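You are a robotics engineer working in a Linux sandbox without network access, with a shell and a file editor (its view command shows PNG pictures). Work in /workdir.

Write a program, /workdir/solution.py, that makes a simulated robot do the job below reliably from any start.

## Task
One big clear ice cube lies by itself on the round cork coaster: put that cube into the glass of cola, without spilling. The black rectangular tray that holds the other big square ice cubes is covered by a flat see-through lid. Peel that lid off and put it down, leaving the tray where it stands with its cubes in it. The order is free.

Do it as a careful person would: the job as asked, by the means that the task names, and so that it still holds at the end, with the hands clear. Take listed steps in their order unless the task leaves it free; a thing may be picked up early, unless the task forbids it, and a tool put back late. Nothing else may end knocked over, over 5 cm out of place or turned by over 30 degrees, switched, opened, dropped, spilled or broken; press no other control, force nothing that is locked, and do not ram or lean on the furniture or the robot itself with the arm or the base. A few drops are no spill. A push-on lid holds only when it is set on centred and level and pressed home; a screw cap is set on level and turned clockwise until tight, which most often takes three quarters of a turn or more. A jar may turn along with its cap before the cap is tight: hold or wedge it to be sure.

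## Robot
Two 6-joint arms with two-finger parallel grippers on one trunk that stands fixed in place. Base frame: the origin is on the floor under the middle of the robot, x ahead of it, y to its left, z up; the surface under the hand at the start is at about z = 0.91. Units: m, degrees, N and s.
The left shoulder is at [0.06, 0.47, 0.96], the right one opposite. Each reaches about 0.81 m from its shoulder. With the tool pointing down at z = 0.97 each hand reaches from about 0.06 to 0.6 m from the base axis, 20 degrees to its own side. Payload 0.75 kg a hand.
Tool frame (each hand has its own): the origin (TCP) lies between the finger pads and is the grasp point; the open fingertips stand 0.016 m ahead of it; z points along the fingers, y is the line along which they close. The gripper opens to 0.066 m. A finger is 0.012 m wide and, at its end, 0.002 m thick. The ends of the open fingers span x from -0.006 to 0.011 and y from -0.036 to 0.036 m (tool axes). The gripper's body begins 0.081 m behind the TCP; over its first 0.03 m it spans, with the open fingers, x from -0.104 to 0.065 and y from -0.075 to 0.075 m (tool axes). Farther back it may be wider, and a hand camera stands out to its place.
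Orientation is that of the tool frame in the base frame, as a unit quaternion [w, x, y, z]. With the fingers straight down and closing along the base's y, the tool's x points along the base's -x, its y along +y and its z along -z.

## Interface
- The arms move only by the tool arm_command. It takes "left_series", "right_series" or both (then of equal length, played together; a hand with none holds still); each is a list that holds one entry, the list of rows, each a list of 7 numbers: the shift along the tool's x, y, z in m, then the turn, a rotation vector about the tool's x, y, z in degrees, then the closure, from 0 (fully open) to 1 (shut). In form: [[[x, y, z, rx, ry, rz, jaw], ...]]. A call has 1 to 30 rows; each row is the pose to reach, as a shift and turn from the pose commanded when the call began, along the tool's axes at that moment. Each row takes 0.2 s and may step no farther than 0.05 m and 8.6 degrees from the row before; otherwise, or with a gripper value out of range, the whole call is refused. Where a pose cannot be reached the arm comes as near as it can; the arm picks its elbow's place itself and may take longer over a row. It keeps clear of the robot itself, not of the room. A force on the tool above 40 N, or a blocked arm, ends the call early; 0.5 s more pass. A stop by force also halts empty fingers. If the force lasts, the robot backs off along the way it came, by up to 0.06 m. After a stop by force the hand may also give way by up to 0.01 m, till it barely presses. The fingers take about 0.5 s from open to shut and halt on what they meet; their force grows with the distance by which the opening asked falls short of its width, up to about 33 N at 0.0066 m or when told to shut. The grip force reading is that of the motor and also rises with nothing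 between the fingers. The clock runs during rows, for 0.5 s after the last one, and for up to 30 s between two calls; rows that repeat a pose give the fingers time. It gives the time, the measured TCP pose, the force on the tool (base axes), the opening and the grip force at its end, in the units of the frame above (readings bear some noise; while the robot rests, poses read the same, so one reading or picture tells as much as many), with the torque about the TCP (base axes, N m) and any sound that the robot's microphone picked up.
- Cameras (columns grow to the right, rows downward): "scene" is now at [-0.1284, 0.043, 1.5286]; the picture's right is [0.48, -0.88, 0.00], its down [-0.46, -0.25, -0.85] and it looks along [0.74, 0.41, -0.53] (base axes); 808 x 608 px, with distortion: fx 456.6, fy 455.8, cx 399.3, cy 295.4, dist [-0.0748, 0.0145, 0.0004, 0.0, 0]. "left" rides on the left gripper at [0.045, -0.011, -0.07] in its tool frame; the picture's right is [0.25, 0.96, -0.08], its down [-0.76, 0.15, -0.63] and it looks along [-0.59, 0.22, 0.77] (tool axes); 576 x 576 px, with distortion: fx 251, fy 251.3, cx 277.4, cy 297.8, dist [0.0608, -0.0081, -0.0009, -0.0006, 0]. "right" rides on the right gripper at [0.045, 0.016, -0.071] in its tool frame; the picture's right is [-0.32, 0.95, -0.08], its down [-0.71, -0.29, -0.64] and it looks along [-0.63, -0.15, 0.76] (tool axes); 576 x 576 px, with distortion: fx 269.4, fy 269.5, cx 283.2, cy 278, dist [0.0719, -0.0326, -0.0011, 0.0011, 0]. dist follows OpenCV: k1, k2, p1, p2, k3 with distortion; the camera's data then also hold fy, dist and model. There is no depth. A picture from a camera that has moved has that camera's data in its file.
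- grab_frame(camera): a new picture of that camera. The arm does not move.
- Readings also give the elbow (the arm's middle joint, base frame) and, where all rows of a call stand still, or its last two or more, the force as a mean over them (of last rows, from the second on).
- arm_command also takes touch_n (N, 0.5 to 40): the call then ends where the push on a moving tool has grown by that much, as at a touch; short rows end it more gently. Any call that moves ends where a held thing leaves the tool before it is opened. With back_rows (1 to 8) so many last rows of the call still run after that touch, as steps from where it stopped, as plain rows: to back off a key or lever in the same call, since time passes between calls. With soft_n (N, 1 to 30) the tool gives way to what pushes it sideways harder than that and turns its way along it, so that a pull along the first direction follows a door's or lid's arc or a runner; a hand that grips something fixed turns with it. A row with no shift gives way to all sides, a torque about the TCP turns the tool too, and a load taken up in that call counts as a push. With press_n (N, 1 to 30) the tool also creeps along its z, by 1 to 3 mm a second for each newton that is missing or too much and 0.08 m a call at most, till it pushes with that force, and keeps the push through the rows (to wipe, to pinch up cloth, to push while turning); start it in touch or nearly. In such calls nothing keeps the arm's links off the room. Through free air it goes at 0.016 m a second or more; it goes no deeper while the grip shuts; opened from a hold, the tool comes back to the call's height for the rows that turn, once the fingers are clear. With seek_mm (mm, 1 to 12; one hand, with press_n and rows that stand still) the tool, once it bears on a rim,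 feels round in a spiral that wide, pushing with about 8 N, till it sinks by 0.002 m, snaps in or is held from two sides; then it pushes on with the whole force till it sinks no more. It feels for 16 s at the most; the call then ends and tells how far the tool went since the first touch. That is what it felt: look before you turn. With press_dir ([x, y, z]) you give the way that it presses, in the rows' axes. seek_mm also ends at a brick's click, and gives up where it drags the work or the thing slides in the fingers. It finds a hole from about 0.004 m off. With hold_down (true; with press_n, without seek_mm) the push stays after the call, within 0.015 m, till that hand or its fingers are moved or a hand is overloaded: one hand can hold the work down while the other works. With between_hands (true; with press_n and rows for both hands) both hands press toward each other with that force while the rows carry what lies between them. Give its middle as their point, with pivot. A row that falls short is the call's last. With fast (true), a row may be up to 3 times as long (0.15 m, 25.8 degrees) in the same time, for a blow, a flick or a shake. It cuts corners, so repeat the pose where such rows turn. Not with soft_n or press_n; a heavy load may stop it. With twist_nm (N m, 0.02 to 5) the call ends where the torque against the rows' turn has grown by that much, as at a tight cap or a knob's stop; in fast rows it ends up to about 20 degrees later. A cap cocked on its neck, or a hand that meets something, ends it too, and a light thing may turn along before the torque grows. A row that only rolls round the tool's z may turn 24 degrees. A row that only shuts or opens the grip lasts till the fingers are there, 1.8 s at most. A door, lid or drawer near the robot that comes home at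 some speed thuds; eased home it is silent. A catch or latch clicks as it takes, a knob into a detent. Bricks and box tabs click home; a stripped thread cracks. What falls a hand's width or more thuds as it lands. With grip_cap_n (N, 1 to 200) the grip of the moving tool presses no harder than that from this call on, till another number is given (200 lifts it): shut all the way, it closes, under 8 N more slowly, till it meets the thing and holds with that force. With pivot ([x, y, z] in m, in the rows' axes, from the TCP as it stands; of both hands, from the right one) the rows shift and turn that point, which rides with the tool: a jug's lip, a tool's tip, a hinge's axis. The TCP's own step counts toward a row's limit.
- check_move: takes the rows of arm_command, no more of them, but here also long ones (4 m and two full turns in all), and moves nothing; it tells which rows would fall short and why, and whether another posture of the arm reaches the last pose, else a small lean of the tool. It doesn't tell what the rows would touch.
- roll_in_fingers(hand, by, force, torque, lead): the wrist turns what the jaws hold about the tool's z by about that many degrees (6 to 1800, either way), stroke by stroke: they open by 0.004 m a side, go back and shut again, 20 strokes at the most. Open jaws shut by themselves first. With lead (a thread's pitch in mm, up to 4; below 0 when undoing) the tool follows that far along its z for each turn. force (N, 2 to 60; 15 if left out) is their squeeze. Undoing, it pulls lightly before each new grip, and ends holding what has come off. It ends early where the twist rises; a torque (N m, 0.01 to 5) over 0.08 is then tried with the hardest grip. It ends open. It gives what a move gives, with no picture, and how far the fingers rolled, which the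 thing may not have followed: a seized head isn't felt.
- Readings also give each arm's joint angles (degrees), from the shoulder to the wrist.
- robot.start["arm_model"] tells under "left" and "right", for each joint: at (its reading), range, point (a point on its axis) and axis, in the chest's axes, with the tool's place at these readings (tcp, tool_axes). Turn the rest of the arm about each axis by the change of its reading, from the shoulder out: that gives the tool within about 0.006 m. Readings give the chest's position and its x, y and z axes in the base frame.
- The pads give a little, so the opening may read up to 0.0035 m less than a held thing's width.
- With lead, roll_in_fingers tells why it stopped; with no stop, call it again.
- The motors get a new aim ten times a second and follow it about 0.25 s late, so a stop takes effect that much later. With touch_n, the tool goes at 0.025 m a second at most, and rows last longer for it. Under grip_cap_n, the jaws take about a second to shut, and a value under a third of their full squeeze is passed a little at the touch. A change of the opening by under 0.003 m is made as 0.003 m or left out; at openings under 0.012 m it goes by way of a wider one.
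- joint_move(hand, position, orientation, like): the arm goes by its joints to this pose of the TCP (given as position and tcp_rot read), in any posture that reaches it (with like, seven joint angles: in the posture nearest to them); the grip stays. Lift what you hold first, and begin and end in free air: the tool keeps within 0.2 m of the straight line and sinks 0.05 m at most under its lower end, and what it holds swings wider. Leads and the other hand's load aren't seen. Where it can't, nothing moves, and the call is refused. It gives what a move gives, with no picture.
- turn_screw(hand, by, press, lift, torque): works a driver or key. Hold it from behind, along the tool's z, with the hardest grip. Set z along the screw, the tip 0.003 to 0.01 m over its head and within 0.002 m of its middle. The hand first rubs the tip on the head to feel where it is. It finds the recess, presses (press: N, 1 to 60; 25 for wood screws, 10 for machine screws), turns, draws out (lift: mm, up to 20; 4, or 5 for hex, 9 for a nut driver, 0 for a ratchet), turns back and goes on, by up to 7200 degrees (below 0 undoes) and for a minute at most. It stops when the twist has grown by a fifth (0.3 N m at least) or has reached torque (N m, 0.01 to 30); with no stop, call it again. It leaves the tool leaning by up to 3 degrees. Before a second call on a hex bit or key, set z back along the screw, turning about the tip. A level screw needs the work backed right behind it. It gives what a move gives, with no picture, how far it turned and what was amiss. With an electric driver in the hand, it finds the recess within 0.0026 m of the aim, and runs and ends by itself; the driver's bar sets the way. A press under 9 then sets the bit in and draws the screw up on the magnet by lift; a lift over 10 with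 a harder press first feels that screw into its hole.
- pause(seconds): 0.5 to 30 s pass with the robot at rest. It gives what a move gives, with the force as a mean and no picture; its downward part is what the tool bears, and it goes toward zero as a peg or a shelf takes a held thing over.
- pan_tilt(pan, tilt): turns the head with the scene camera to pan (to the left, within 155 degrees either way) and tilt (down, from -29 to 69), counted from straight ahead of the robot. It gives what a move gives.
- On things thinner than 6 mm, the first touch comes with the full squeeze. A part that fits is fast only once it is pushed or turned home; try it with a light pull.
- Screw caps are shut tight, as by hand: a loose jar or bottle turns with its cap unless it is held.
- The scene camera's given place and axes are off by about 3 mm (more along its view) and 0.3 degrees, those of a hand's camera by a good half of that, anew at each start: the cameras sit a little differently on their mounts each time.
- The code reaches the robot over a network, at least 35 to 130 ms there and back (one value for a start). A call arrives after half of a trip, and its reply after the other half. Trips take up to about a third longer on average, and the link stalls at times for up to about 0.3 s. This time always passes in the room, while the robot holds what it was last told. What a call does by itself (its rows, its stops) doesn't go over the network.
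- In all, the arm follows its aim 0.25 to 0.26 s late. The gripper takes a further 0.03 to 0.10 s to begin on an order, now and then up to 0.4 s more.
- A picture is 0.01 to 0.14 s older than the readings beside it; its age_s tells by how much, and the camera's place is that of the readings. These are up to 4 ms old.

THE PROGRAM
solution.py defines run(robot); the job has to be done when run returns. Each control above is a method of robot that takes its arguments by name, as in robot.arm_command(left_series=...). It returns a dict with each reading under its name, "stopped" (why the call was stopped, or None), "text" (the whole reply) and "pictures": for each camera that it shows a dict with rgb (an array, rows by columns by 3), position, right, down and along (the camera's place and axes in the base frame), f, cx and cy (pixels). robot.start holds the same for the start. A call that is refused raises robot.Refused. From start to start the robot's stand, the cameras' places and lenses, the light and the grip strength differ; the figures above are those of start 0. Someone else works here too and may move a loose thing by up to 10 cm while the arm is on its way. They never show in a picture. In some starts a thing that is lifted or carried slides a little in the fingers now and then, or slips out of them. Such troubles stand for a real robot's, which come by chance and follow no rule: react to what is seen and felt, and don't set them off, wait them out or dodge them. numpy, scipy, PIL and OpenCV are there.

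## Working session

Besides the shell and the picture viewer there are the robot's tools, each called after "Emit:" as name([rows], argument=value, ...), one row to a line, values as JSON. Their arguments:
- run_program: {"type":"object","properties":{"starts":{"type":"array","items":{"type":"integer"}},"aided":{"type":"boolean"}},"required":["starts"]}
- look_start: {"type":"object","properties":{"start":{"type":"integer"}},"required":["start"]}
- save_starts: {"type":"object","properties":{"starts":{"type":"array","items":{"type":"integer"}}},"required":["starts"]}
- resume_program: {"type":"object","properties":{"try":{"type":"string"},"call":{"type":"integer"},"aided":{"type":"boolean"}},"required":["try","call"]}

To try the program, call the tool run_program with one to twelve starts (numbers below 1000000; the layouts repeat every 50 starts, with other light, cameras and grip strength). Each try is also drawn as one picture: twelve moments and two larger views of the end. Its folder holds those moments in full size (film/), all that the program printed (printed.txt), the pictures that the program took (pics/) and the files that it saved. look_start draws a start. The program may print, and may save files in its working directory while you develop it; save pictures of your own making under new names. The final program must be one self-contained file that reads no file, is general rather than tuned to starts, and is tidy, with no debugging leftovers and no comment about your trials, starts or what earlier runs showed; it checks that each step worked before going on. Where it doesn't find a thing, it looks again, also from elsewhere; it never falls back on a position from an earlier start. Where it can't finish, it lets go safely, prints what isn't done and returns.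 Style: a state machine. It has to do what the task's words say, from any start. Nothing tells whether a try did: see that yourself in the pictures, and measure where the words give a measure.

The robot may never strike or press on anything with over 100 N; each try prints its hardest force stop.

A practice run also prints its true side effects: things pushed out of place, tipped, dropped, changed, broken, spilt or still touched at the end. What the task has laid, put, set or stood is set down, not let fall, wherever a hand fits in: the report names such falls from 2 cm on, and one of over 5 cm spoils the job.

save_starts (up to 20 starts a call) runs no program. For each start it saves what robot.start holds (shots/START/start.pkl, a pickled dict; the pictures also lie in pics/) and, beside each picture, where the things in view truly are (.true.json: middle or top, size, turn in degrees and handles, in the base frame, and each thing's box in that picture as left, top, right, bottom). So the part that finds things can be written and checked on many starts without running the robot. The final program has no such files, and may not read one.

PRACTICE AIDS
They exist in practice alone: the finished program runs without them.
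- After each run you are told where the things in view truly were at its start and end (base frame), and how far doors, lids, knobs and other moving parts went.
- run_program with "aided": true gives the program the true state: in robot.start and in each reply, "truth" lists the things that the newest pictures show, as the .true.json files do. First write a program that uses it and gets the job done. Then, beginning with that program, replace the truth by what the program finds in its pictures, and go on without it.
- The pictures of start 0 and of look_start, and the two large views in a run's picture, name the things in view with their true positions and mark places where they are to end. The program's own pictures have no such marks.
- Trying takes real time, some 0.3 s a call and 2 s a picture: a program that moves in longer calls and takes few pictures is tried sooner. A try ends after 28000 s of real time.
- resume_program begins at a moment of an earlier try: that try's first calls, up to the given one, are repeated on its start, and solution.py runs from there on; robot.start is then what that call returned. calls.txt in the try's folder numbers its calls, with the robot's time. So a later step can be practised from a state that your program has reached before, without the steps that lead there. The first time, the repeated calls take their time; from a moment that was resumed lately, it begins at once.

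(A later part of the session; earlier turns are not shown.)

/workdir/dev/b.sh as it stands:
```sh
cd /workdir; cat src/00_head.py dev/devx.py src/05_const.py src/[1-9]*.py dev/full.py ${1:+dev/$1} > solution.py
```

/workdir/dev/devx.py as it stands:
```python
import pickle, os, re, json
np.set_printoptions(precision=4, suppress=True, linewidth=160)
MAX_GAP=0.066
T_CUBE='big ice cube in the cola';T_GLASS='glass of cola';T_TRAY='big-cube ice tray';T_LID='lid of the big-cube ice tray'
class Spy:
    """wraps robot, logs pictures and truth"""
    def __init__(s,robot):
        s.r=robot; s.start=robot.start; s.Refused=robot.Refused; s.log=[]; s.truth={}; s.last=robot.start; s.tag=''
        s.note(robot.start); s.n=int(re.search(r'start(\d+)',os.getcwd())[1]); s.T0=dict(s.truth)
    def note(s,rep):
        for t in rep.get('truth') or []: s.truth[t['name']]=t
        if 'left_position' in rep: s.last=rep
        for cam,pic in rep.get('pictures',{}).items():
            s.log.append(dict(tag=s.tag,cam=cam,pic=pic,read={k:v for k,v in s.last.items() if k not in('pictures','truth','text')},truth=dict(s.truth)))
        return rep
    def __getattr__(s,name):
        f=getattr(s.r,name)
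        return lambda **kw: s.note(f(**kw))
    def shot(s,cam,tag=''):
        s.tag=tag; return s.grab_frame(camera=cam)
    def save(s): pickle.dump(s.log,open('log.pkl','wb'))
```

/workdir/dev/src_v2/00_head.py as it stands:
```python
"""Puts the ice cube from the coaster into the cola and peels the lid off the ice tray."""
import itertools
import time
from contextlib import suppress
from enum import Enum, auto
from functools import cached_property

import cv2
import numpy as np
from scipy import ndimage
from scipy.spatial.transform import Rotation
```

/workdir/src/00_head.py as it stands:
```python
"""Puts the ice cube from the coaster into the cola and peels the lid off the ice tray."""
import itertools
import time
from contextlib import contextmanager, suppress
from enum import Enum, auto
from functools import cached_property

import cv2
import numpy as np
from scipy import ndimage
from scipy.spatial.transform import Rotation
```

Emit:
run_program(starts=[727,452,616,617,1027,1002,1016,1019], aided=true)

```text
start 727: the program ran to its end; ended at 63 s after 45 calls; force stops 0; side effects: none; picture: runs/072_start727/film.png
truly, at the start (base frame, m): big ice cube in the cola middle [0.517, -0.067, 0.931], turned -97.0 degrees; glass of cola middle [0.529, 0.354, 0.951], turned -70.0 degrees; big-cube ice tray middle [0.617, 0.142, 0.93], turned 7.0 degrees; lid of the big-cube ice tray middle [0.617, 0.142, 0.955], turned 7.0 degrees
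truly, at the end (base frame, m): glass of cola middle [0.528, 0.354, 0.951], turned -70.0 degrees; big-cube ice tray middle [0.617, 0.142, 0.93], turned 7.0 degrees; lid of the big-cube ice tray middle [0.617, 0.142, 0.955], turned 7.0 degrees; left unit drawer middle [0.545, 0.458, 0.774], slid to 0.0 (shut 0.0, open 0.475); coaster middle [0.517, -0.067, 0.907], turned -97.0 degrees
truly, parts that move: top drawer unit drawer slides from 0 (shut) to 475 (open) mm: 0 at the start, 0 to 0 on the way, 0 at the end; second drawer unit drawer slides from 0 (shut) to 475 (open) mm: 0 at the start, 0 to 0 on the way, 0 at the end; left unit drawer slides from 0 (shut) to 475 (open) mm: 0 at the start, 0 to 0 on the way, 0 at the end

start 452: the program ran to its end; ended at 67 s after 42 calls; force stops 0; side effects: none; picture: runs/072_start452/film.png
truly, at the start (base frame, m): big ice cube in the cola middle [0.468, -0.108, 0.932], turned -96.0 degrees; glass of cola middle [0.51, 0.31, 0.952], turned -91.0 degrees; big-cube ice tray middle [0.573, 0.093, 0.931], turned 0.0 degrees; lid of the big-cube ice tray middle [0.573, 0.093, 0.956], turned 0.0 degrees; lid of the spare ice tray middle [0.664, -0.427, 0.956], turned -86.0 degrees; spare ice tray middle [0.664, -0.427, 0.931], turned -86.0 degrees; coaster middle [0.468, -0.108, 0.909], turned -96.0 degrees
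truly, at the end (base frame, m): big ice cube in the cola middle [0.514, 0.307, 0.956], turned -101.0 degrees; glass of cola middle [0.51, 0.31, 0.952], turned -91.0 degrees; big-cube ice tray middle [0.573, 0.093, 0.931], turned 0.0 degrees; lid of the big-cube ice tray middle [0.573, 0.093, 0.956], turned 0.0 degrees; left unit drawer middle [0.539, 0.415, 0.775], slid to 0.0 (shut 0.0, open 0.475); lid of the spare ice tray middle [0.664, -0.427, 0.956], turned -86.0 degrees; spare ice tray middle [0.664, -0.427, 0.931], turned -86.0 degrees; coaster middle [0.468, -0.108, 0.909], turned -96.0 degrees
truly, parts that move: window handle turns from 0 (shut) to 90 (open) degrees: 0 at the start, 0 to 0 on the way, 0 at the end; top drawer unit drawer slides from 0 (shut) to 475 (open) mm: 0 at the start, 0 to 0 on the way, 0 at the end; second drawer unit drawer slides from 0 (shut) to 475 (open) mm: 0 at the start, 0 to 0 on the way, 0 at the end; left unit drawer slides from 0 (shut) to 475 (open) mm: 0 at the start, 0 to 0 on the way, 0 at the end

start 616: the program ran to its end; ended at 79 s after 52 calls; force stops 0; side effects: none; picture: runs/072_start616/film.png
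truly, at the start (base frame, m): big ice cube in the cola middle [0.509, 0.412, 0.943], turned -33.0 degrees; glass of cola middle [0.281, 0.795, 0.963], turned -49.0 degrees; big-cube ice tray middle [0.467, 0.649, 0.942], turned 38.0 degrees; coaster middle [0.509, 0.412, 0.919], turned -33.0 degrees; lid of the big-cube ice tray middle [0.467, 0.649, 0.967], turned 38.0 degrees
truly, at the end (base frame, m): glass of cola middle [0.281, 0.795, 0.963], turned -49.0 degrees; big-cube ice tray middle [0.467, 0.649, 0.942], turned 38.0 degrees; lid of the big-cube ice tray middle [0.467, 0.649, 0.967], turned 38.0 degrees; left unit drawer middle [0.243, 0.882, 0.786], slid to 0.0 (shut 0.0, open 0.475)
truly, parts that move: left unit drawer slides from 0 (shut) to 475 (open) mm: 0 at the start, 0 to 0 on the way, 0 at the end; top drawer unit drawer slides from 0 (shut) to 475 (open) mm: 0 at the start, 0 to 0 on the way, 0 at the end; second drawer unit drawer slides from 0 (shut) to 475 (open) mm: 0 at the start, 0 to 0 on the way, 0 at the end

start 617: the program ran to its end; ended at 76 s after 49 calls; force stops 1, the hardest at 40 N; side effects: none; picture: runs/072_start617/film.png
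truly, at the start (base frame, m): big ice cube in the cola middle [0.404, -0.11, 0.935], turned -92.0 degrees; glass of cola middle [0.514, 0.306, 0.955], turned -104.0 degrees; big-cube ice tray middle [0.543, 0.066, 0.935], turned -6.0 degrees; lid of the spare ice tray middle [0.582, -0.46, 0.959], turned -92.0 degrees; spare ice tray middle [0.582, -0.46, 0.935], turned -92.0 degrees; lid of the big-cube ice tray middle [0.543, 0.066, 0.959], turned -6.0 degrees; coaster middle [0.404, -0.11, 0.912], turned -92.0 degrees; right unit drawer middle [0.439, -0.669, 0.779], slid to 0.0 (shut 0.0, open 0.475)
truly, at the end (base frame, m): big ice cube in the cola middle [0.515, 0.312, 0.959], turned -146.0 degrees; glass of cola middle [0.514, 0.306, 0.955], turned -104.0 degrees; big-cube ice tray middle [0.543, 0.066, 0.935], turned -6.0 degrees; lid of the big-cube ice tray middle [0.543, 0.066, 0.959], turned -6.0 degrees; left unit drawer middle [0.542, 0.39, 0.779], slid to 0.0 (shut 0.0, open 0.475); lid of the spare ice tray middle [0.582, -0.46, 0.959], turned -92.0 degrees; spare ice tray middle [0.582, -0.46, 0.935], turned -92.0 degrees
truly, parts that move: right unit drawer slides from 0 (shut) to 475 (open) mm: 0 at the start, 0 to 0 on the way, 0 at the end; top drawer unit drawer slides from 0 (shut) to 475 (open) mm: 0 at the start, 0 to 0 on the way, 0 at the end; second drawer unit drawer slides from 0 (shut) to 475 (open) mm: 0 at the start, 0 to 0 on the way, 0 at the end; left unit drawer slides from 0 (shut) to 475 (open) mm: 0 at the start, 0 to 0 on the way, 0 at the end
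FIND_GLASS: the left arm was stopped: stopped in row 5 (left hand): the force on the tool passed its limit at 40 N (the readings are from after the stop); the commanded pose is now the measured one

start 1027: the program ran to its end; ended at 64 s after 45 calls; force stops 0; side effects: none; picture: runs/072_start1027/film.png
truly, at the start (base frame, m): big ice cube in the cola middle [0.517, -0.067, 0.931], turned -97.0 degrees; glass of cola middle [0.529, 0.354, 0.951], turned -70.0 degrees; big-cube ice tray middle [0.617, 0.142, 0.93], turned 7.0 degrees; lid of the big-cube ice tray middle [0.617, 0.142, 0.955], turned 7.0 degrees
truly, at the end (base frame, m): big ice cube in the cola middle [0.536, 0.354, 0.955], turned -100.0 degrees; glass of cola middle [0.529, 0.354, 0.951], turned -70.0 degrees; big-cube ice tray middle [0.617, 0.142, 0.93], turned 7.0 degrees; lid of the big-cube ice tray middle [0.617, 0.142, 0.955], turned 7.0 degrees; left unit drawer middle [0.545, 0.458, 0.774], slid to 0.0 (shut 0.0, open 0.475); coaster middle [0.517, -0.067, 0.907], turned -97.0 degrees
truly, parts that move: top drawer unit drawer slides from 0 (shut) to 475 (open) mm: 0 at the start, 0 to 0 on the way, 0 at the end; second drawer unit drawer slides from 0 (shut) to 475 (open) mm: 0 at the start, 0 to 0 on the way, 0 at the end; left unit drawer slides from 0 (shut) to 475 (open) mm: 0 at the start, 0 to 0 on the way, 0 at the end

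start 1002: the program ran to its end; ended at 67 s after 42 calls; force stops 0; side effects: none; picture: runs/072_start1002/film.png
truly, at the start (base frame, m): big ice cube in the cola middle [0.468, -0.108, 0.932], turned -96.0 degrees; glass of cola middle [0.51, 0.31, 0.952], turned -91.0 degrees; big-cube ice tray middle [0.573, 0.093, 0.931], turned 0.0 degrees; lid of the big-cube ice tray middle [0.573, 0.093, 0.956], turned 0.0 degrees; lid of the spare ice tray middle [0.664, -0.427, 0.956], turned -86.0 degrees; spare ice tray middle [0.664, -0.427, 0.931], turned -86.0 degrees; coaster middle [0.468, -0.108, 0.909], turned -96.0 degrees
truly, at the end (base frame, m): big ice cube in the cola middle [0.51, 0.315, 0.956], turned -158.0 degrees; glass of cola middle [0.51, 0.31, 0.952], turned -91.0 degrees; big-cube ice tray middle [0.573, 0.093, 0.931], turned 0.0 degrees; lid of the big-cube ice tray middle [0.573, 0.093, 0.956], turned 0.0 degrees; left unit drawer middle [0.539, 0.415, 0.775], slid to 0.0 (shut 0.0, open 0.475); lid of the spare ice tray middle [0.664, -0.427, 0.956], turned -86.0 degrees; coaster middle [0.468, -0.108, 0.909], turned -96.0 degrees; spare ice tray middle [0.664, -0.427, 0.931], turned -86.0 degrees
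truly, parts that move: window handle turns from 0 (shut) to 90 (open) degrees: 0 at the start, 0 to 0 on the way, 0 at the end; top drawer unit drawer slides from 0 (shut) to 475 (open) mm: 0 at the start, 0 to 0 on the way, 0 at the end; second drawer unit drawer slides from 0 (shut) to 475 (open) mm: 0 at the start, 0 to 0 on the way, 0 at the end; left unit drawer slides from 0 (shut) to 475 (open) mm: 0 at the start, 0 to 0 on the way, 0 at the end

start 1016: the program ran to its end; ended at 67 s after 48 calls; force stops 0; side effects: none; picture: runs/072_start1016/film.png
truly, at the start (base frame, m): big ice cube in the cola middle [0.509, 0.412, 0.943], turned -33.0 degrees; glass of cola middle [0.281, 0.795, 0.963], turned -49.0 degrees; big-cube ice tray middle [0.467, 0.649, 0.942], turned 38.0 degrees; coaster middle [0.509, 0.412, 0.919], turned -33.0 degrees; lid of the big-cube ice tray middle [0.467, 0.649, 0.967], turned 38.0 degrees
truly, at the end (base frame, m): big ice cube in the cola middle [0.275, 0.798, 0.967], turned 40.0 degrees; glass of cola middle [0.281, 0.795, 0.963], turned -49.0 degrees; big-cube ice tray middle [0.467, 0.649, 0.942], turned 38.0 degrees; lid of the big-cube ice tray middle [0.467, 0.649, 0.967], turned 38.0 degrees; left unit drawer middle [0.243, 0.882, 0.786], slid to 0.0 (shut 0.0, open 0.475)
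truly, parts that move: top drawer unit drawer slides from 0 (shut) to 475 (open) mm: 0 at the start, 0 to 0 on the way, 0 at the end; second drawer unit drawer slides from 0 (shut) to 475 (open) mm: 0 at the start, 0 to 0 on the way, 0 at the end; left unit drawer slides from 0 (shut) to 475 (open) mm: 0 at the start, 0 to 0 on the way, 0 at the end

start 1019: the program ran to its end; ended at 69 s after 43 calls; force stops 0; side effects: none; picture: runs/072_start1019/film.png
truly, at the start (base frame, m): big ice cube in the cola middle [0.538, -0.059, 0.938], turned -88.0 degrees; glass of cola middle [0.543, 0.367, 0.958], turned -87.0 degrees; big-cube ice tray middle [0.632, 0.146, 0.937], turned 6.0 degrees; lid of the big-cube ice tray middle [0.632, 0.146, 0.962], turned 6.0 degrees; coaster middle [0.538, -0.059, 0.914], turned -88.0 degrees
truly, at the end (base frame, m): big ice cube in the cola middle [0.544, 0.374, 0.962], turned -161.0 degrees; glass of cola middle [0.543, 0.367, 0.958], turned -87.0 degrees; big-cube ice tray middle [0.632, 0.146, 0.937], turned 6.0 degrees; lid of the big-cube ice tray middle [0.632, 0.146, 0.962], turned 6.0 degrees; left unit drawer middle [0.566, 0.463, 0.781], slid to 0.0 (shut 0.0, open 0.475); coaster middle [0.538, -0.059, 0.914], turned -88.0 degrees
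truly, parts that move: top drawer unit drawer slides from 0 (shut) to 475 (open) mm: 0 at the start, 0 to 0 on the way, 0 at the end; second drawer unit drawer slides from 0 (shut) to 475 (open) mm: 0 at the start, 0 to 0 on the way, 0 at the end; left unit drawer slides from 0 (shut) to 475 (open) mm: 0 at the start, 0 to 0 on the way, 0 at the end
```

```bash
cd /workdir && python3 dev/sm.py 072 | cut -c1-200; grep -E "take_cube|find_glass|back_off" runs/072_start617/say.txt | cut -c1-170; grep -l "passed its limit" runs/0[4-7]*/printed.txt | xargs grep -H "passed its limit" | cut -c1-170
```

```text
1002; spot .55,.62,.95; v3; grip -7 3 7 y1 t0 lean 49; gl .64,.62; rel 1 1 -9 F20; w.00,.00,.00,.00; ice 2.52; tr ; catch  ; waits 1; el 52,48,51,-,-
1016; spot .27!,.61,.02,.20!,.48; v3; grip 2 -0 12 y0 t0 lean 4; gl .72,.64; rel -2 -4 -11 F17; w.00,.00,.00,.00; ice 2.26; tr ; catch  ; waits 1; el 73,78,71,-,-
1019; spot .57,.59,.00; v3; grip 6 -4 18 y-3 t0 lean 63; gl .63,.61; rel 0 0 -10 F18; w.00,.00,.00,.00; ice 2.42; tr ; catch  ; waits 1; el 53,49,51,-,-
1027; spot .65,.62,.04; v4; grip -4 3 16 y2 t1 lean 60; gl .57,.57; rel 0 0 -12 F18; w.00,.00,.00,.00; ice 2.21; tr ; catch  ; waits 1; el 50,50,50,-,-
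452; spot .59,.59,.01; v3; grip -1 -0 12 y0 t0 lean 60; gl .61,.54; rel 0 4 -8 F28; w.00,.00,.01,.00; ice 2.53; tr ; catch  ; waits 1; el 54,45,53,-,-
616; spot .26!,.62,.99,.21!,.39!,.46!,.13!,.55; v3; grip -0 0 13 y0 t0 lean 4; gl .68,.66; rel -1 -4 -13 F19; w.00,.00,.00,.00; ice 2.26; tr ; catch  ; waits 1; el 74,78,75,-,-
617; spot .64,.61,.03,.64,.61,.05; v3; grip 13 -1 22 y-1 t1 lean 43; gl .62,.63; rel 1 -1 -15 F6; w.00,.00,.00,.00; ice 1.91; tr ; catch  ; waits 1; el 47,41,52,-,-
       32 find_glass   !!! Setback('the left arm was stopped: stopped in row 5 (left hand): the force on the tool passed its limit at 40 N (the readings are from after the stop); the commanded po
727; spot .66,.56,.02; v4; grip -0 3 12 y2 t1 lean 60; gl .54,.54; rel -2 0 -11 F18; w.00,.00,.00,.00; ice 2.18; tr ; catch  ; waits 1; el 48,48,49,-,-
  22 take_cube    g65.9 el52 F-6 cube in tool 10 2 64 y3 t0 lean 44 | cube-rim -110 -416 -66
  22 take_cube    sight coaster 0.92 err 3 -8 13 #6
  22 take_cube    votes 0 0 20 y0 0.49 lead 0.30 true y88
  25 take_cube    g65.9 el42 F-2 cube in tool 13 -4 23 y3 t0 lean 44 | cube-rim -110 -416 -66
  28 take_cube    g40.3 el42 F3 cube in tool 13 -1 22 y-1 t0 lean 44 | cube-rim -107 -417 -66
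  30 take_cube    g40.3 el41 F-11 cube in tool 13 -1 22 y-1 t1 lean 43 | cube-rim -106 -408 -46
  32 find_glass   !!! Setback('the left arm was stopped: stopped in row 5 (left hand): the force on the tool passed its limit at 40 N (the readings are from after the sto
  35 back_off     g40.3 el46 F6 cube in tool 13 -1 22 y-1 t3 lean 46 | cube-rim -103 -377 26
  49 find_glass   g40.3 el52 F-13 cube in tool 2 4 15 y4 t40 lean 3 | cube-rim 2 2 58
  49 find_glass   sight glass of cola 0.62 err 2 -6 -1 #8
  51 find_glass   g40.3 el52 F-0 cube in tool 2 4 14 y3 t42 lean 0 | cube-rim 3 -3 41
  51 find_glass   sight glass of cola 0.63 err 1 -5 -2 #9
runs/044_start474/printed.txt:FIND_GLASS: the left arm was stopped: stopped in row 2 (left hand): the force on the tool passed its limit at 40 N (the readings are from af
runs/045_start452/printed.txt:FIND_GLASS: the left arm was stopped: stopped in row 4 (left hand): the force on the tool passed its limit at 40 N (the readings are from af
runs/046_start452/printed.txt:the left arm was stopped: stopped in row 1 (left hand): the force on the tool passed its limit at 40 N (the readings are from after the stop
runs/046_start452/printed.txt:the left arm was stopped: stopped in row 1 (left hand): the force on the tool passed its limit at 40 N (the readings are from after the stop
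runs/056_start727/printed.txt:PEEL_LID: the left arm was stopped: stopped in row 3 (left hand): the force on the tool passed its limit at 40 N (the readings are from afte
runs/072_start617/printed.txt:FIND_GLASS: the left arm was stopped: stopped in row 5 (left hand): the force on the tool passed its limit at 40 N (the readings are from af
```

```bash
cd /workdir && sh dev/b.sh && python3 -c "import solution" && rm -rf dev/src_v3 && cp -r src dev/src_v3 && df -h /workdir | tail -1
```

```text
/dev/vda        252G   11G   71G  14% /
```

Emit:
run_program(starts=[1100,1104,1112,1116,1125,1129,1132,1134,1103,1111,1120,1124])

```text
start 1100: the program ran to its end; ended at 246 s after 136 calls; force stops 0; side effects: none; picture: runs/073_start1100/film.png
truly, at the start (base frame, m): big ice cube in the cola middle [0.426, 0.105, 0.937], turned -68.0 degrees; glass of cola middle [0.463, 0.526, 0.956], turned -66.0 degrees; big-cube ice tray middle [0.514, 0.311, 0.936], turned 7.0 degrees; lid of the big-cube ice tray middle [0.514, 0.311, 0.961], turned 7.0 degrees; coaster middle [0.426, 0.105, 0.913], turned -68.0 degrees; kitchen scale tare button middle [0.66, -0.563, 0.929], slid to -0.0 (shut 0.0, open 0.002)
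truly, at the end (base frame, m): big ice cube in the cola middle [0.457, 0.526, 0.961], turned 6.0 degrees; glass of cola middle [0.463, 0.527, 0.956], turned -66.0 degrees; big-cube ice tray middle [0.513, 0.306, 0.936], turned 6.0 degrees; floor of the far left cell of the big-cube ice tra middle [0.459, 0.326, 0.912], slid to -0.0 (shut 0.0, open 0.03); big ice cube middle [0.464, 0.275, 0.936], turned 5.0 degrees; big ice cube middle [0.509, 0.331, 0.936], turned 6.0 degrees; lid of the big-cube ice tray middle [0.403, 0.707, 0.913], turned 38.0 degrees; big ice cube middle [0.515, 0.28, 0.936], turned 6.0 degrees; big ice cube middle [0.563, 0.336, 0.936], turned 6.0 degrees; big ice cube middle [0.567, 0.286, 0.936], turned 6.0 degrees; left unit drawer middle [0.445, 0.627, 0.78], slid to 0.0 (shut 0.0, open 0.475)
truly, parts that move: kitchen scale tare button slides from 0 (shut) to 2 (open) mm: -0 at the start, -0 to -0 on the way, -0 at the end; left unit drawer slides from 0 (shut) to 475 (open) mm: 0 at the start, 0 to 0 on the way, 0 at the end; top drawer unit drawer slides from 0 (shut) to 475 (open) mm: 0 at the start, 0 to 0 on the way, 0 at the end; second drawer unit drawer slides from 0 (shut) to 475 (open) mm: 0 at the start, 0 to 0 on the way, 0 at the end; window handle turns from 0 (shut) to 90 (open) degrees: 0 at the start, 0 to 0 on the way, 0 at the end; floor of the far left cell of the big-cube ice tra slides from 0 (shut) to 30 (open) mm: -0 at the start, -0 to -0 on the way, -0 at the end

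start 1104: the program ran to its end; ended at 262 s after 142 calls; force stops 0; side effects: none; picture: runs/073_start1104/film.png
truly, at the start (base frame, m): big ice cube in the cola middle [0.392, 0.182, 0.927], turned -90.0 degrees; glass of cola middle [0.458, 0.618, 0.947], turned -82.0 degrees; big-cube ice tray middle [0.508, 0.388, 0.926], turned 3.0 degrees; coaster middle [0.392, 0.182, 0.904], turned -90.0 degrees; lid of the big-cube ice tray middle [0.508, 0.388, 0.951], turned 3.0 degrees; kitchen scale tare button middle [0.591, -0.494, 0.92], slid to -0.0 (shut 0.0, open 0.002); kitchen scale middle [0.674, -0.435, 0.91], turned -87.0 degrees
truly, at the end (base frame, m): big ice cube in the cola middle [0.456, 0.612, 0.951], turned -78.0 degrees; glass of cola middle [0.458, 0.618, 0.947], turned -82.0 degrees; big-cube ice tray middle [0.499, 0.385, 0.926], turned 1.0 degrees; big ice cube middle [0.448, 0.358, 0.926], turned 1.0 degrees; floor of the far left cell of the big-cube ice tra middle [0.447, 0.409, 0.902], slid to -0.0 (shut 0.0, open 0.03); big ice cube middle [0.497, 0.41, 0.926], turned 1.0 degrees; big ice cube middle [0.499, 0.359, 0.926], turned 1.0 degrees; big ice cube middle [0.551, 0.411, 0.926], turned 1.0 degrees; big ice cube middle [0.551, 0.36, 0.926], turned 1.0 degrees; kitchen scale tare button middle [0.591, -0.494, 0.92], slid to -0.0 (shut 0.0, open 0.002); coaster middle [0.392, 0.181, 0.904], turned -90.0 degrees; lid of the big-cube ice tray middle [0.427, 0.796, 0.903], turned 19.0 degrees
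truly, parts that move: kitchen scale tare button slides from 0 (shut) to 2 (open) mm: -0 at the start, -0 to -0 on the way, -0 at the end; top drawer unit drawer slides from 0 (shut) to 475 (open) mm: 0 at the start, 0 to 0 on the way, 0 at the end; second drawer unit drawer slides from 0 (shut) to 475 (open) mm: 0 at the start, 0 to 0 on the way, 0 at the end; left unit drawer slides from 0 (shut) to 475 (open) mm: 0 at the start, 0 to 0 on the way, 0 at the end; right unit drawer slides from 0 (shut) to 475 (open) mm: 0 at the start, 0 to 0 on the way, 0 at the end; window handle turns from 0 (shut) to 90 (open) degrees: 0 at the start, 0 to 0 on the way, 0 at the end; floor of the far left cell of the big-cube ice tra slides from 0 (shut) to 30 (open) mm: -0 at the start, -0 to -0 on the way, -0 at the end

start 1112: the program ran to its end; ended at 235 s after 131 calls; force stops 0; side effects: none; picture: runs/073_start1112/film.png
truly, at the start (base frame, m): big ice cube in the cola middle [0.495, 0.106, 0.942], turned -69.0 degrees; glass of cola middle [0.541, 0.52, 0.961], turned -71.0 degrees; big-cube ice tray middle [0.592, 0.327, 0.941], turned 5.0 degrees; lid of the big-cube ice tray middle [0.592, 0.327, 0.965], turned 5.0 degrees
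truly, at the end (base frame, m): big ice cube in the cola middle [0.549, 0.522, 0.966], turned 151.0 degrees; glass of cola middle [0.541, 0.52, 0.961], turned -71.0 degrees; big-cube ice tray middle [0.583, 0.329, 0.941], turned 5.0 degrees; floor of the far left cell of the big-cube ice tra middle [0.529, 0.349, 0.917], slid to -0.0 (shut 0.0, open 0.03); big ice cube middle [0.536, 0.298, 0.941], turned 5.0 degrees; lid of the big-cube ice tray middle [0.495, 0.679, 0.918], turned 24.0 degrees; big ice cube middle [0.581, 0.354, 0.941], turned 6.0 degrees; big ice cube middle [0.587, 0.303, 0.941], turned 5.0 degrees; big ice cube middle [0.632, 0.359, 0.941], turned 5.0 degrees
truly, parts that move: top drawer unit drawer slides from 0 (shut) to 475 (open) mm: 0 at the start, 0 to 0 on the way, 0 at the end; second drawer unit drawer slides from 0 (shut) to 475 (open) mm: 0 at the start, 0 to 0 on the way, 0 at the end; left unit drawer slides from 0 (shut) to 475 (open) mm: 0 at the start, 0 to 0 on the way, 0 at the end; window handle turns from 0 (shut) to 90 (open) degrees: 0 at the start, 0 to 0 on the way, 0 at the end; floor of the far left cell of the big-cube ice tra slides from 0 (shut) to 30 (open) mm: -0 at the start, -0 to -0 on the way, -0 at the end

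start 1116: the program ran to its end; ended at 244 s after 140 calls; force stops 0; side effects: none; picture: runs/073_start1116/film.png
truly, at the start (base frame, m): big ice cube in the cola middle [0.509, 0.412, 0.943], turned -33.0 degrees; glass of cola middle [0.281, 0.795, 0.963], turned -49.0 degrees; big-cube ice tray middle [0.467, 0.649, 0.942], turned 38.0 degrees; coaster middle [0.509, 0.412, 0.919], turned -33.0 degrees; lid of the big-cube ice tray middle [0.467, 0.649, 0.967], turned 38.0 degrees
truly, at the end (base frame, m): big ice cube in the cola middle [0.287, 0.794, 0.967], turned 75.0 degrees; glass of cola middle [0.281, 0.795, 0.963], turned -49.0 degrees; big-cube ice tray middle [0.463, 0.652, 0.942], turned 39.0 degrees; big ice cube middle [0.439, 0.599, 0.942], turned 39.0 degrees; floor of the far left cell of the big-cube ice tra middle [0.407, 0.64, 0.918], slid to -0.0 (shut 0.0, open 0.03); big ice cube middle [0.479, 0.632, 0.942], turned 39.0 degrees; coaster middle [0.509, 0.412, 0.919], turned -33.0 degrees; big ice cube middle [0.447, 0.671, 0.942], turned 39.0 degrees; big ice cube middle [0.519, 0.665, 0.942], turned 39.0 degrees; big ice cube middle [0.487, 0.704, 0.942], turned 39.0 degrees
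truly, parts that move: top drawer unit drawer slides from 0 (shut) to 475 (open) mm: 0 at the start, 0 to 0 on the way, 0 at the end; second drawer unit drawer slides from 0 (shut) to 475 (open) mm: 0 at the start, 0 to 0 on the way, 0 at the end; left unit drawer slides from 0 (shut) to 475 (open) mm: 0 at the start, 0 to 0 on the way, 0 at the end; ice bucket handle turns from 93 (shut) to -93 (open) degrees: 93 at the start, 93 to 93 on the way, 93 at the end; window handle turns from 0 (shut) to 90 (open) degrees: 0 at the start, 0 to 0 on the way, 0 at the end; floor of the far left cell of the big-cube ice tra slides from 0 (shut) to 30 (open) mm: -0 at the start, -0 to -0 on the way, -0 at the end

start 1125: the program ran to its end; ended at 294 s after 149 calls; force stops 0; side effects: none; picture: runs/073_start1125/film.png
truly, at the start (base frame, m): big ice cube in the cola middle [0.381, 0.125, 0.933], turned -76.0 degrees; glass of cola middle [0.419, 0.517, 0.953], turned -105.0 degrees; big-cube ice tray middle [0.489, 0.319, 0.932], turned 2.0 degrees; lid of the big-cube ice tray middle [0.489, 0.319, 0.957], turned 2.0 degrees; coaster middle [0.381, 0.125, 0.91], turned -76.0 degrees; kitchen scale tare button middle [0.568, -0.564, 0.926], slid to -0.0 (shut 0.0, open 0.002); kitchen scale middle [0.652, -0.506, 0.916], turned -88.0 degrees; right unit drawer middle [0.486, -0.424, 0.776], slid to 0.0 (shut 0.0, open 0.475)
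truly, at the end (base frame, m): big ice cube in the cola middle [0.424, 0.515, 0.957], turned -5.0 degrees; glass of cola middle [0.419, 0.517, 0.953], turned -105.0 degrees; big-cube ice tray middle [0.484, 0.323, 0.932], turned 5.0 degrees; floor of the far left cell of the big-cube ice tra middle [0.43, 0.345, 0.908], slid to -0.0 (shut 0.0, open 0.03); big ice cube middle [0.433, 0.293, 0.932], turned 5.0 degrees; big ice cube middle [0.481, 0.349, 0.932], turned 5.0 degrees; big ice cube middle [0.485, 0.298, 0.932], turned 5.0 degrees; big ice cube middle [0.534, 0.353, 0.932], turned 4.0 degrees; lid of the big-cube ice tray middle [0.422, 0.694, 0.91], turned 4.0 degrees; kitchen scale tare button middle [0.568, -0.564, 0.926], slid to -0.0 (shut 0.0, open 0.002); big ice cube middle [0.538, 0.302, 0.932], turned 5.0 degrees; right unit drawer middle [0.486, -0.424, 0.776], slid to 0.0 (shut 0.0, open 0.475); coaster middle [0.381, 0.125, 0.91], turned -76.0 degrees; kitchen scale middle [0.652, -0.506, 0.916], turned -88.0 degrees
truly, parts that move: kitchen scale tare button slides from 0 (shut) to 2 (open) mm: -0 at the start, -0 to -0 on the way, -0 at the end; right unit drawer slides from 0 (shut) to 475 (open) mm: 0 at the start, 0 to 0 on the way, 0 at the end; top drawer unit drawer slides from 0 (shut) to 475 (open) mm: 0 at the start, 0 to 0 on the way, 0 at the end; second drawer unit drawer slides from 0 (shut) to 475 (open) mm: 0 at the start, 0 to 0 on the way, 0 at the end; left unit drawer slides from 0 (shut) to 475 (open) mm: 0 at the start, 0 to 0 on the way, 0 at the end; window handle turns from 0 (shut) to 90 (open) degrees: 0 at the start, 0 to 0 on the way, 0 at the end; floor of the far left cell of the big-cube ice tra slides from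 0 (shut) to 30 (open) mm: -0 at the start, -0 to -0 on the way, -0 at the end

start 1129: the program ran to its end; ended at 253 s after 138 calls; force stops 0; side effects: none; picture: runs/073_start1129/film.png
truly, at the start (base frame, m): big ice cube in the cola middle [0.406, 0.118, 0.946], turned -112.0 degrees; glass of cola middle [0.482, 0.551, 0.966], turned -80.0 degrees; big-cube ice tray middle [0.531, 0.318, 0.945], turned -2.0 degrees; lid of the big-cube ice tray middle [0.531, 0.318, 0.97], turned -2.0 degrees; kitchen scale tare button middle [0.542, -0.568, 0.939], slid to -0.0 (shut 0.0, open 0.002); coaster middle [0.406, 0.118, 0.923], turned -112.0 degrees; kitchen scale middle [0.63, -0.516, 0.929], turned -92.0 degrees; right unit drawer middle [0.471, -0.422, 0.789], slid to 0.0 (shut 0.0, open 0.475); lid of the spare ice tray middle [0.602, -0.205, 0.97], turned -88.0 degrees
truly, at the end (base frame, m): big ice cube in the cola middle [0.476, 0.552, 0.97], turned -98.0 degrees; glass of cola middle [0.482, 0.551, 0.966], turned -80.0 degrees; big-cube ice tray middle [0.521, 0.315, 0.945], turned -3.0 degrees; floor of the far left cell of the big-cube ice tra middle [0.471, 0.343, 0.921], slid to -0.0 (shut 0.0, open 0.03); big ice cube middle [0.467, 0.292, 0.945], turned -3.0 degrees; big ice cube middle [0.521, 0.34, 0.945], turned -3.0 degrees; kitchen scale tare button middle [0.542, -0.568, 0.939], slid to -0.0 (shut 0.0, open 0.002); big ice cube middle [0.518, 0.289, 0.945], turned -3.0 degrees; big ice cube middle [0.575, 0.337, 0.945], turned -3.0 degrees; big ice cube middle [0.572, 0.286, 0.945], turned -3.0 degrees; lid of the big-cube ice tray middle [0.495, 0.726, 0.923], turned 8.0 degrees; right unit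 drawer middle [0.471, -0.422, 0.789], slid to 0.0 (shut 0.0, open 0.475); kitchen scale middle [0.63, -0.516, 0.929], turned -92.0 degrees; coaster middle [0.406, 0.118, 0.923], turned -112.0 degrees
truly, parts that move: kitchen scale tare button slides from 0 (shut) to 2 (open) mm: -0 at the start, -0 to -0 on the way, -0 at the end; right unit drawer slides from 0 (shut) to 475 (open) mm: 0 at the start, 0 to 0 on the way, 0 at the end; top drawer unit drawer slides from 0 (shut) to 475 (open) mm: 0 at the start, 0 to 0 on the way, 0 at the end; second drawer unit drawer slides from 0 (shut) to 475 (open) mm: 0 at the start, 0 to 0 on the way, 0 at the end; left unit drawer slides from 0 (shut) to 475 (open) mm: 0 at the start, 0 to 0 on the way, 0 at the end; window handle turns from 0 (shut) to 90 (open) degrees: 0 at the start, 0 to 0 on the way, 0 at the end; floor of the far left cell of the big-cube ice tra slides from 0 (shut) to 30 (open) mm: -0 at the start, -0 to -0 on the way, -0 at the end

start 1132: the program ran to its end; ended at 254 s after 136 calls; force stops 0; side effects: none; picture: runs/073_start1132/film.png
truly, at the start (base frame, m): big ice cube in the cola middle [0.443, 0.114, 0.938], turned -97.0 degrees; glass of cola middle [0.553, 0.51, 0.958], turned -105.0 degrees; big-cube ice tray middle [0.58, 0.295, 0.937], turned -6.0 degrees; kitchen scale tare button middle [0.524, -0.59, 0.931], slid to -0.0 (shut 0.0, open 0.002); lid of the big-cube ice tray middle [0.58, 0.295, 0.962], turned -6.0 degrees; coaster middle [0.443, 0.114, 0.914], turned -97.0 degrees; kitchen scale middle [0.616, -0.545, 0.921], turned -96.0 degrees; right unit drawer middle [0.464, -0.439, 0.781], slid to 0.0 (shut 0.0, open 0.475); lid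 of the spare ice tray middle [0.611, -0.232, 0.962], turned -92.0 degrees; spare ice tray middle [0.611, -0.232, 0.937], turned -92.0 degrees
truly, at the end (base frame, m): big ice cube in the cola middle [0.545, 0.509, 0.962], turned -87.0 degrees; glass of cola middle [0.553, 0.51, 0.958], turned -105.0 degrees; big-cube ice tray middle [0.573, 0.295, 0.937], turned -7.0 degrees; kitchen scale tare button middle [0.524, -0.59, 0.931], slid to -0.0 (shut 0.0, open 0.002); floor of the far left cell of the big-cube ice tra middle [0.525, 0.327, 0.913], slid to -0.0 (shut 0.0, open 0.03); big ice cube middle [0.518, 0.276, 0.937], turned -7.0 degrees; big ice cube middle [0.575, 0.321, 0.937], turned -7.0 degrees; kitchen scale middle [0.616, -0.545, 0.921], turned -96.0 degrees; big ice cube middle [0.569, 0.27, 0.937], turned -7.0 degrees; right unit drawer middle [0.464, -0.439, 0.781], slid to 0.0 (shut 0.0, open 0.475); big ice cube middle [0.628, 0.315, 0.937], turned -7.0 degrees
truly, parts that move: kitchen scale tare button slides from 0 (shut) to 2 (open) mm: -0 at the start, -0 to -0 on the way, -0 at the end; right unit drawer slides from 0 (shut) to 475 (open) mm: 0 at the start, 0 to 0 on the way, 0 at the end; top drawer unit drawer slides from 0 (shut) to 475 (open) mm: 0 at the start, 0 to 0 on the way, 0 at the end; second drawer unit drawer slides from 0 (shut) to 475 (open) mm: 0 at the start, 0 to 0 on the way, 0 at the end; left unit drawer slides from 0 (shut) to 475 (open) mm: 0 at the start, 0 to 0 on the way, 0 at the end; ice bucket handle turns from 93 (shut) to -93 (open) degrees: 93 at the start, 93 to 93 on the way, 93 at the end; floor of the far left cell of the big-cube ice tra slides from 0 (shut) to 30 (open) mm: -0 at the start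, -0 to -0 on the way, -0 at the end

start 1134: the program ran to its end; ended at 253 s after 140 calls; force stops 0; side effects: none; picture: runs/073_start1134/film.png
truly, at the start (base frame, m): big ice cube in the cola middle [0.452, 0.14, 0.93], turned -97.0 degrees; glass of cola middle [0.479, 0.56, 0.95], turned -65.0 degrees; big-cube ice tray middle [0.556, 0.339, 0.929], turned 5.0 degrees; lid of the big-cube ice tray middle [0.556, 0.339, 0.954], turned 5.0 degrees; coaster middle [0.452, 0.14, 0.907], turned -97.0 degrees
truly, at the end (base frame, m): glass of cola middle [0.479, 0.559, 0.95], turned -65.0 degrees; big-cube ice tray middle [0.567, 0.352, 0.929], turned 7.0 degrees; floor of the far left cell of the big-cube ice tra middle [0.513, 0.371, 0.906], slid to -0.0 (shut 0.0, open 0.03); big ice cube middle [0.519, 0.32, 0.929], turned 7.0 degrees; big ice cube middle [0.563, 0.377, 0.929], turned 7.0 degrees; lid of the big-cube ice tray middle [0.465, 0.716, 0.907], turned 2.0 degrees; big ice cube middle [0.571, 0.326, 0.929], turned 7.0 degrees; big ice cube middle [0.616, 0.384, 0.929], turned 7.0 degrees; big ice cube middle [0.622, 0.333, 0.929], turned 7.0 degrees
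truly, parts that move: kitchen scale tare button slides from 0 (shut) to 2 (open) mm: -0 at the start, -0 to -0 on the way, -0 at the end; top drawer unit drawer slides from 0 (shut) to 475 (open) mm: 0 at the start, 0 to 0 on the way, 0 at the end; second drawer unit drawer slides from 0 (shut) to 475 (open) mm: 0 at the start, 0 to 0 on the way, 0 at the end; left unit drawer slides from 0 (shut) to 475 (open) mm: 0 at the start, 0 to 0 on the way, 0 at the end; window handle turns from 0 (shut) to 90 (open) degrees: 0 at the start, 0 to 0 on the way, 0 at the end; floor of the far left cell of the big-cube ice tra slides from 0 (shut) to 30 (open) mm: -0 at the start, -0 to -0 on the way, -0 at the end

start 1103: the program ran to its end; ended at 197 s after 123 calls; force stops 0; side effects: none; picture: runs/073_start1103/film.png
truly, at the start (base frame, m): big ice cube in the cola middle [0.493, -0.018, 0.941], turned -84.0 degrees; glass of cola middle [0.607, 0.398, 0.961], turned -101.0 degrees; big-cube ice tray middle [0.632, 0.153, 0.94], turned -7.0 degrees; coaster middle [0.493, -0.018, 0.918], turned -84.0 degrees; lid of the big-cube ice tray middle [0.632, 0.153, 0.965], turned -7.0 degrees; lid of the spare ice tray middle [0.662, -0.374, 0.965], turned -93.0 degrees; spare ice tray middle [0.662, -0.374, 0.94], turned -93.0 degrees; right unit drawer middle [0.514, -0.58, 0.785], slid to 0.0 (shut 0.0, open 0.475)
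truly, at the end (base frame, m): glass of cola middle [0.607, 0.399, 0.961], turned -101.0 degrees; big-cube ice tray middle [0.625, 0.149, 0.94], turned -9.0 degrees; lid of the big-cube ice tray middle [0.619, 0.596, 0.918], turned 17.0 degrees; lid of the spare ice tray middle [0.662, -0.374, 0.965], turned -93.0 degrees
truly, parts that move: right unit drawer slides from 0 (shut) to 475 (open) mm: 0 at the start, 0 to 0 on the way, 0 at the end; top drawer unit drawer slides from 0 (shut) to 475 (open) mm: 0 at the start, 0 to 0 on the way, 0 at the end; second drawer unit drawer slides from 0 (shut) to 475 (open) mm: 0 at the start, 0 to 0 on the way, 0 at the end; left unit drawer slides from 0 (shut) to 475 (open) mm: 0 at the start, 0 to 0 on the way, 0 at the end; window handle turns from 0 (shut) to 90 (open) degrees: 0 at the start, 0 to 0 on the way, 0 at the end; floor of the far left cell of the big-cube ice tra slides from 0 (shut) to 30 (open) mm: -0 at the start, -0 to -0 on the way, -0 at the end

start 1111: the program ran to its end; ended at 235 s after 148 calls; force stops 0; side effects: none; picture: runs/073_start1111/film.png
truly, at the start (base frame, m): big ice cube in the cola middle [0.483, 0.053, 0.942], turned -82.0 degrees; glass of cola middle [0.592, 0.454, 0.962], turned -92.0 degrees; big-cube ice tray middle [0.622, 0.245, 0.941], turned -6.0 degrees; kitchen scale tare button middle [0.579, -0.64, 0.935], slid to -0.0 (shut 0.0, open 0.002); lid of the big-cube ice tray middle [0.622, 0.245, 0.966], turned -6.0 degrees; coaster middle [0.483, 0.053, 0.919], turned -82.0 degrees; right unit drawer middle [0.517, -0.491, 0.785], slid to 0.0 (shut 0.0, open 0.475); lid of the spare ice tray middle [0.661, -0.282, 0.966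], turned -92.0 degrees
truly, at the end (base frame, m): glass of cola middle [0.591, 0.455, 0.962], turned -92.0 degrees; big-cube ice tray middle [0.613, 0.244, 0.941], turned -7.0 degrees; kitchen scale tare button middle [0.579, -0.64, 0.935], slid to -0.0 (shut 0.0, open 0.002); floor of the far left cell of the big-cube ice tra middle [0.565, 0.276, 0.917], slid to -0.0 (shut 0.0, open 0.03); big ice cube middle [0.559, 0.225, 0.941], turned -7.0 degrees; lid of the big-cube ice tray middle [0.596, 0.643, 0.918], turned 21.0 degrees; right unit drawer middle [0.517, -0.491, 0.785], slid to 0.0 (shut 0.0, open 0.475); big ice cube middle [0.615, 0.269, 0.941], turned -7.0 degrees
truly, parts that move: kitchen scale tare button slides from 0 (shut) to 2 (open) mm: -0 at the start, -0 to -0 on the way, -0 at the end; right unit drawer slides from 0 (shut) to 475 (open) mm: 0 at the start, 0 to 0 on the way, 0 at the end; top drawer unit drawer slides from 0 (shut) to 475 (open) mm: 0 at the start, 0 to 0 on the way, 0 at the end; second drawer unit drawer slides from 0 (shut) to 475 (open) mm: 0 at the start, 0 to 0 on the way, 0 at the end; left unit drawer slides from 0 (shut) to 475 (open) mm: 0 at the start, 0 to 0 on the way, 0 at the end; window handle turns from 0 (shut) to 90 (open) degrees: 0 at the start, 0 to 0 on the way, 0 at the end; floor of the far left cell of the big-cube ice tra slides from 0 (shut) to 30 (open) mm: -0 at the start, -0 to -0 on the way, -0 at the end

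start 1120: the program ran to its end; ended at 226 s after 140 calls; force stops 0; side effects: none; picture: runs/073_start1120/film.png
truly, at the start (base frame, m): big ice cube in the cola middle [0.451, -0.127, 0.937], turned -98.0 degrees; glass of cola middle [0.487, 0.317, 0.956], turned -70.0 degrees; big-cube ice tray middle [0.552, 0.095, 0.936], turned 5.0 degrees; lid of the big-cube ice tray middle [0.552, 0.095, 0.961], turned 5.0 degrees; lid of the spare ice tray middle [0.684, -0.416, 0.961], turned -81.0 degrees; coaster middle [0.451, -0.127, 0.913], turned -98.0 degrees; spare ice tray middle [0.684, -0.416, 0.936], turned -81.0 degrees
truly, at the end (base frame, m): glass of cola middle [0.487, 0.318, 0.956], turned -70.0 degrees; big-cube ice tray middle [0.547, 0.093, 0.936], turned 3.0 degrees; lid of the big-cube ice tray middle [0.522, 0.505, 0.913], turned 5.0 degrees; left unit drawer middle [0.494, 0.413, 0.78], slid to 0.0 (shut 0.0, open 0.475)
truly, parts that move: left unit drawer slides from 0 (shut) to 475 (open) mm: 0 at the start, 0 to 0 on the way, 0 at the end; top drawer unit drawer slides from 0 (shut) to 475 (open) mm: 0 at the start, 0 to 0 on the way, 0 at the end; second drawer unit drawer slides from 0 (shut) to 475 (open) mm: 0 at the start, 0 to 0 on the way, 0 at the end; window handle turns from 0 (shut) to 90 (open) degrees: 0 at the start, 0 to 0 on the way, 0 at the end; floor of the far left cell of the big-cube ice tra slides from 0 (shut) to 30 (open) mm: -0 at the start, -0 to -0 on the way, -0 at the end

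start 1124: the program ran to its end; ended at 291 s after 149 calls; force stops 0; side effects: none; picture: runs/073_start1124/film.png
truly, at the start (base frame, m): big ice cube in the cola middle [0.406, -0.158, 0.928], turned -108.0 degrees; glass of cola middle [0.472, 0.261, 0.948], turned -75.0 degrees; big-cube ice tray middle [0.527, 0.037, 0.927], turned -4.0 degrees; lid of the spare ice tray middle [0.584, -0.488, 0.952], turned -90.0 degrees; lid of the big-cube ice tray middle [0.527, 0.037, 0.952], turned -4.0 degrees; spare ice tray middle [0.584, -0.488, 0.927], turned -90.0 degrees; coaster middle [0.406, -0.158, 0.905], turned -108.0 degrees
truly, at the end (base frame, m): glass of cola middle [0.471, 0.26, 0.948], turned -75.0 degrees; big-cube ice tray middle [0.533, 0.042, 0.927], turned -3.0 degrees; lid of the spare ice tray middle [0.584, -0.488, 0.952], turned -90.0 degrees; spare ice tray middle [0.584, -0.488, 0.927], turned -90.0 degrees; window handle middle [0.55, 0.655, 1.418], turned to 0.0 degrees (shut 0.0, open 90.0); coaster middle [0.406, -0.158, 0.905], turned -108.0 degrees
truly, parts that move: window handle turns from 0 (shut) to 90 (open) degrees: 0 at the start, 0 to 0 on the way, 0 at the end; top drawer unit drawer slides from 0 (shut) to 475 (open) mm: 0 at the start, 0 to 0 on the way, 0 at the end; second drawer unit drawer slides from 0 (shut) to 475 (open) mm: 0 at the start, 0 to 0 on the way, 0 at the end; left unit drawer slides from 0 (shut) to 475 (open) mm: 0 at the start, 0 to 0 on the way, 0 at the end; ice bucket handle turns from 93 (shut) to -93 (open) degrees: 93 at the start, 93 to 93 on the way, 93 at the end; floor of the far left cell of the big-cube ice tra slides from 0 (shut) to 30 (open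) mm: -0 at the start, -0 to -0 on the way, -0 at the end
```

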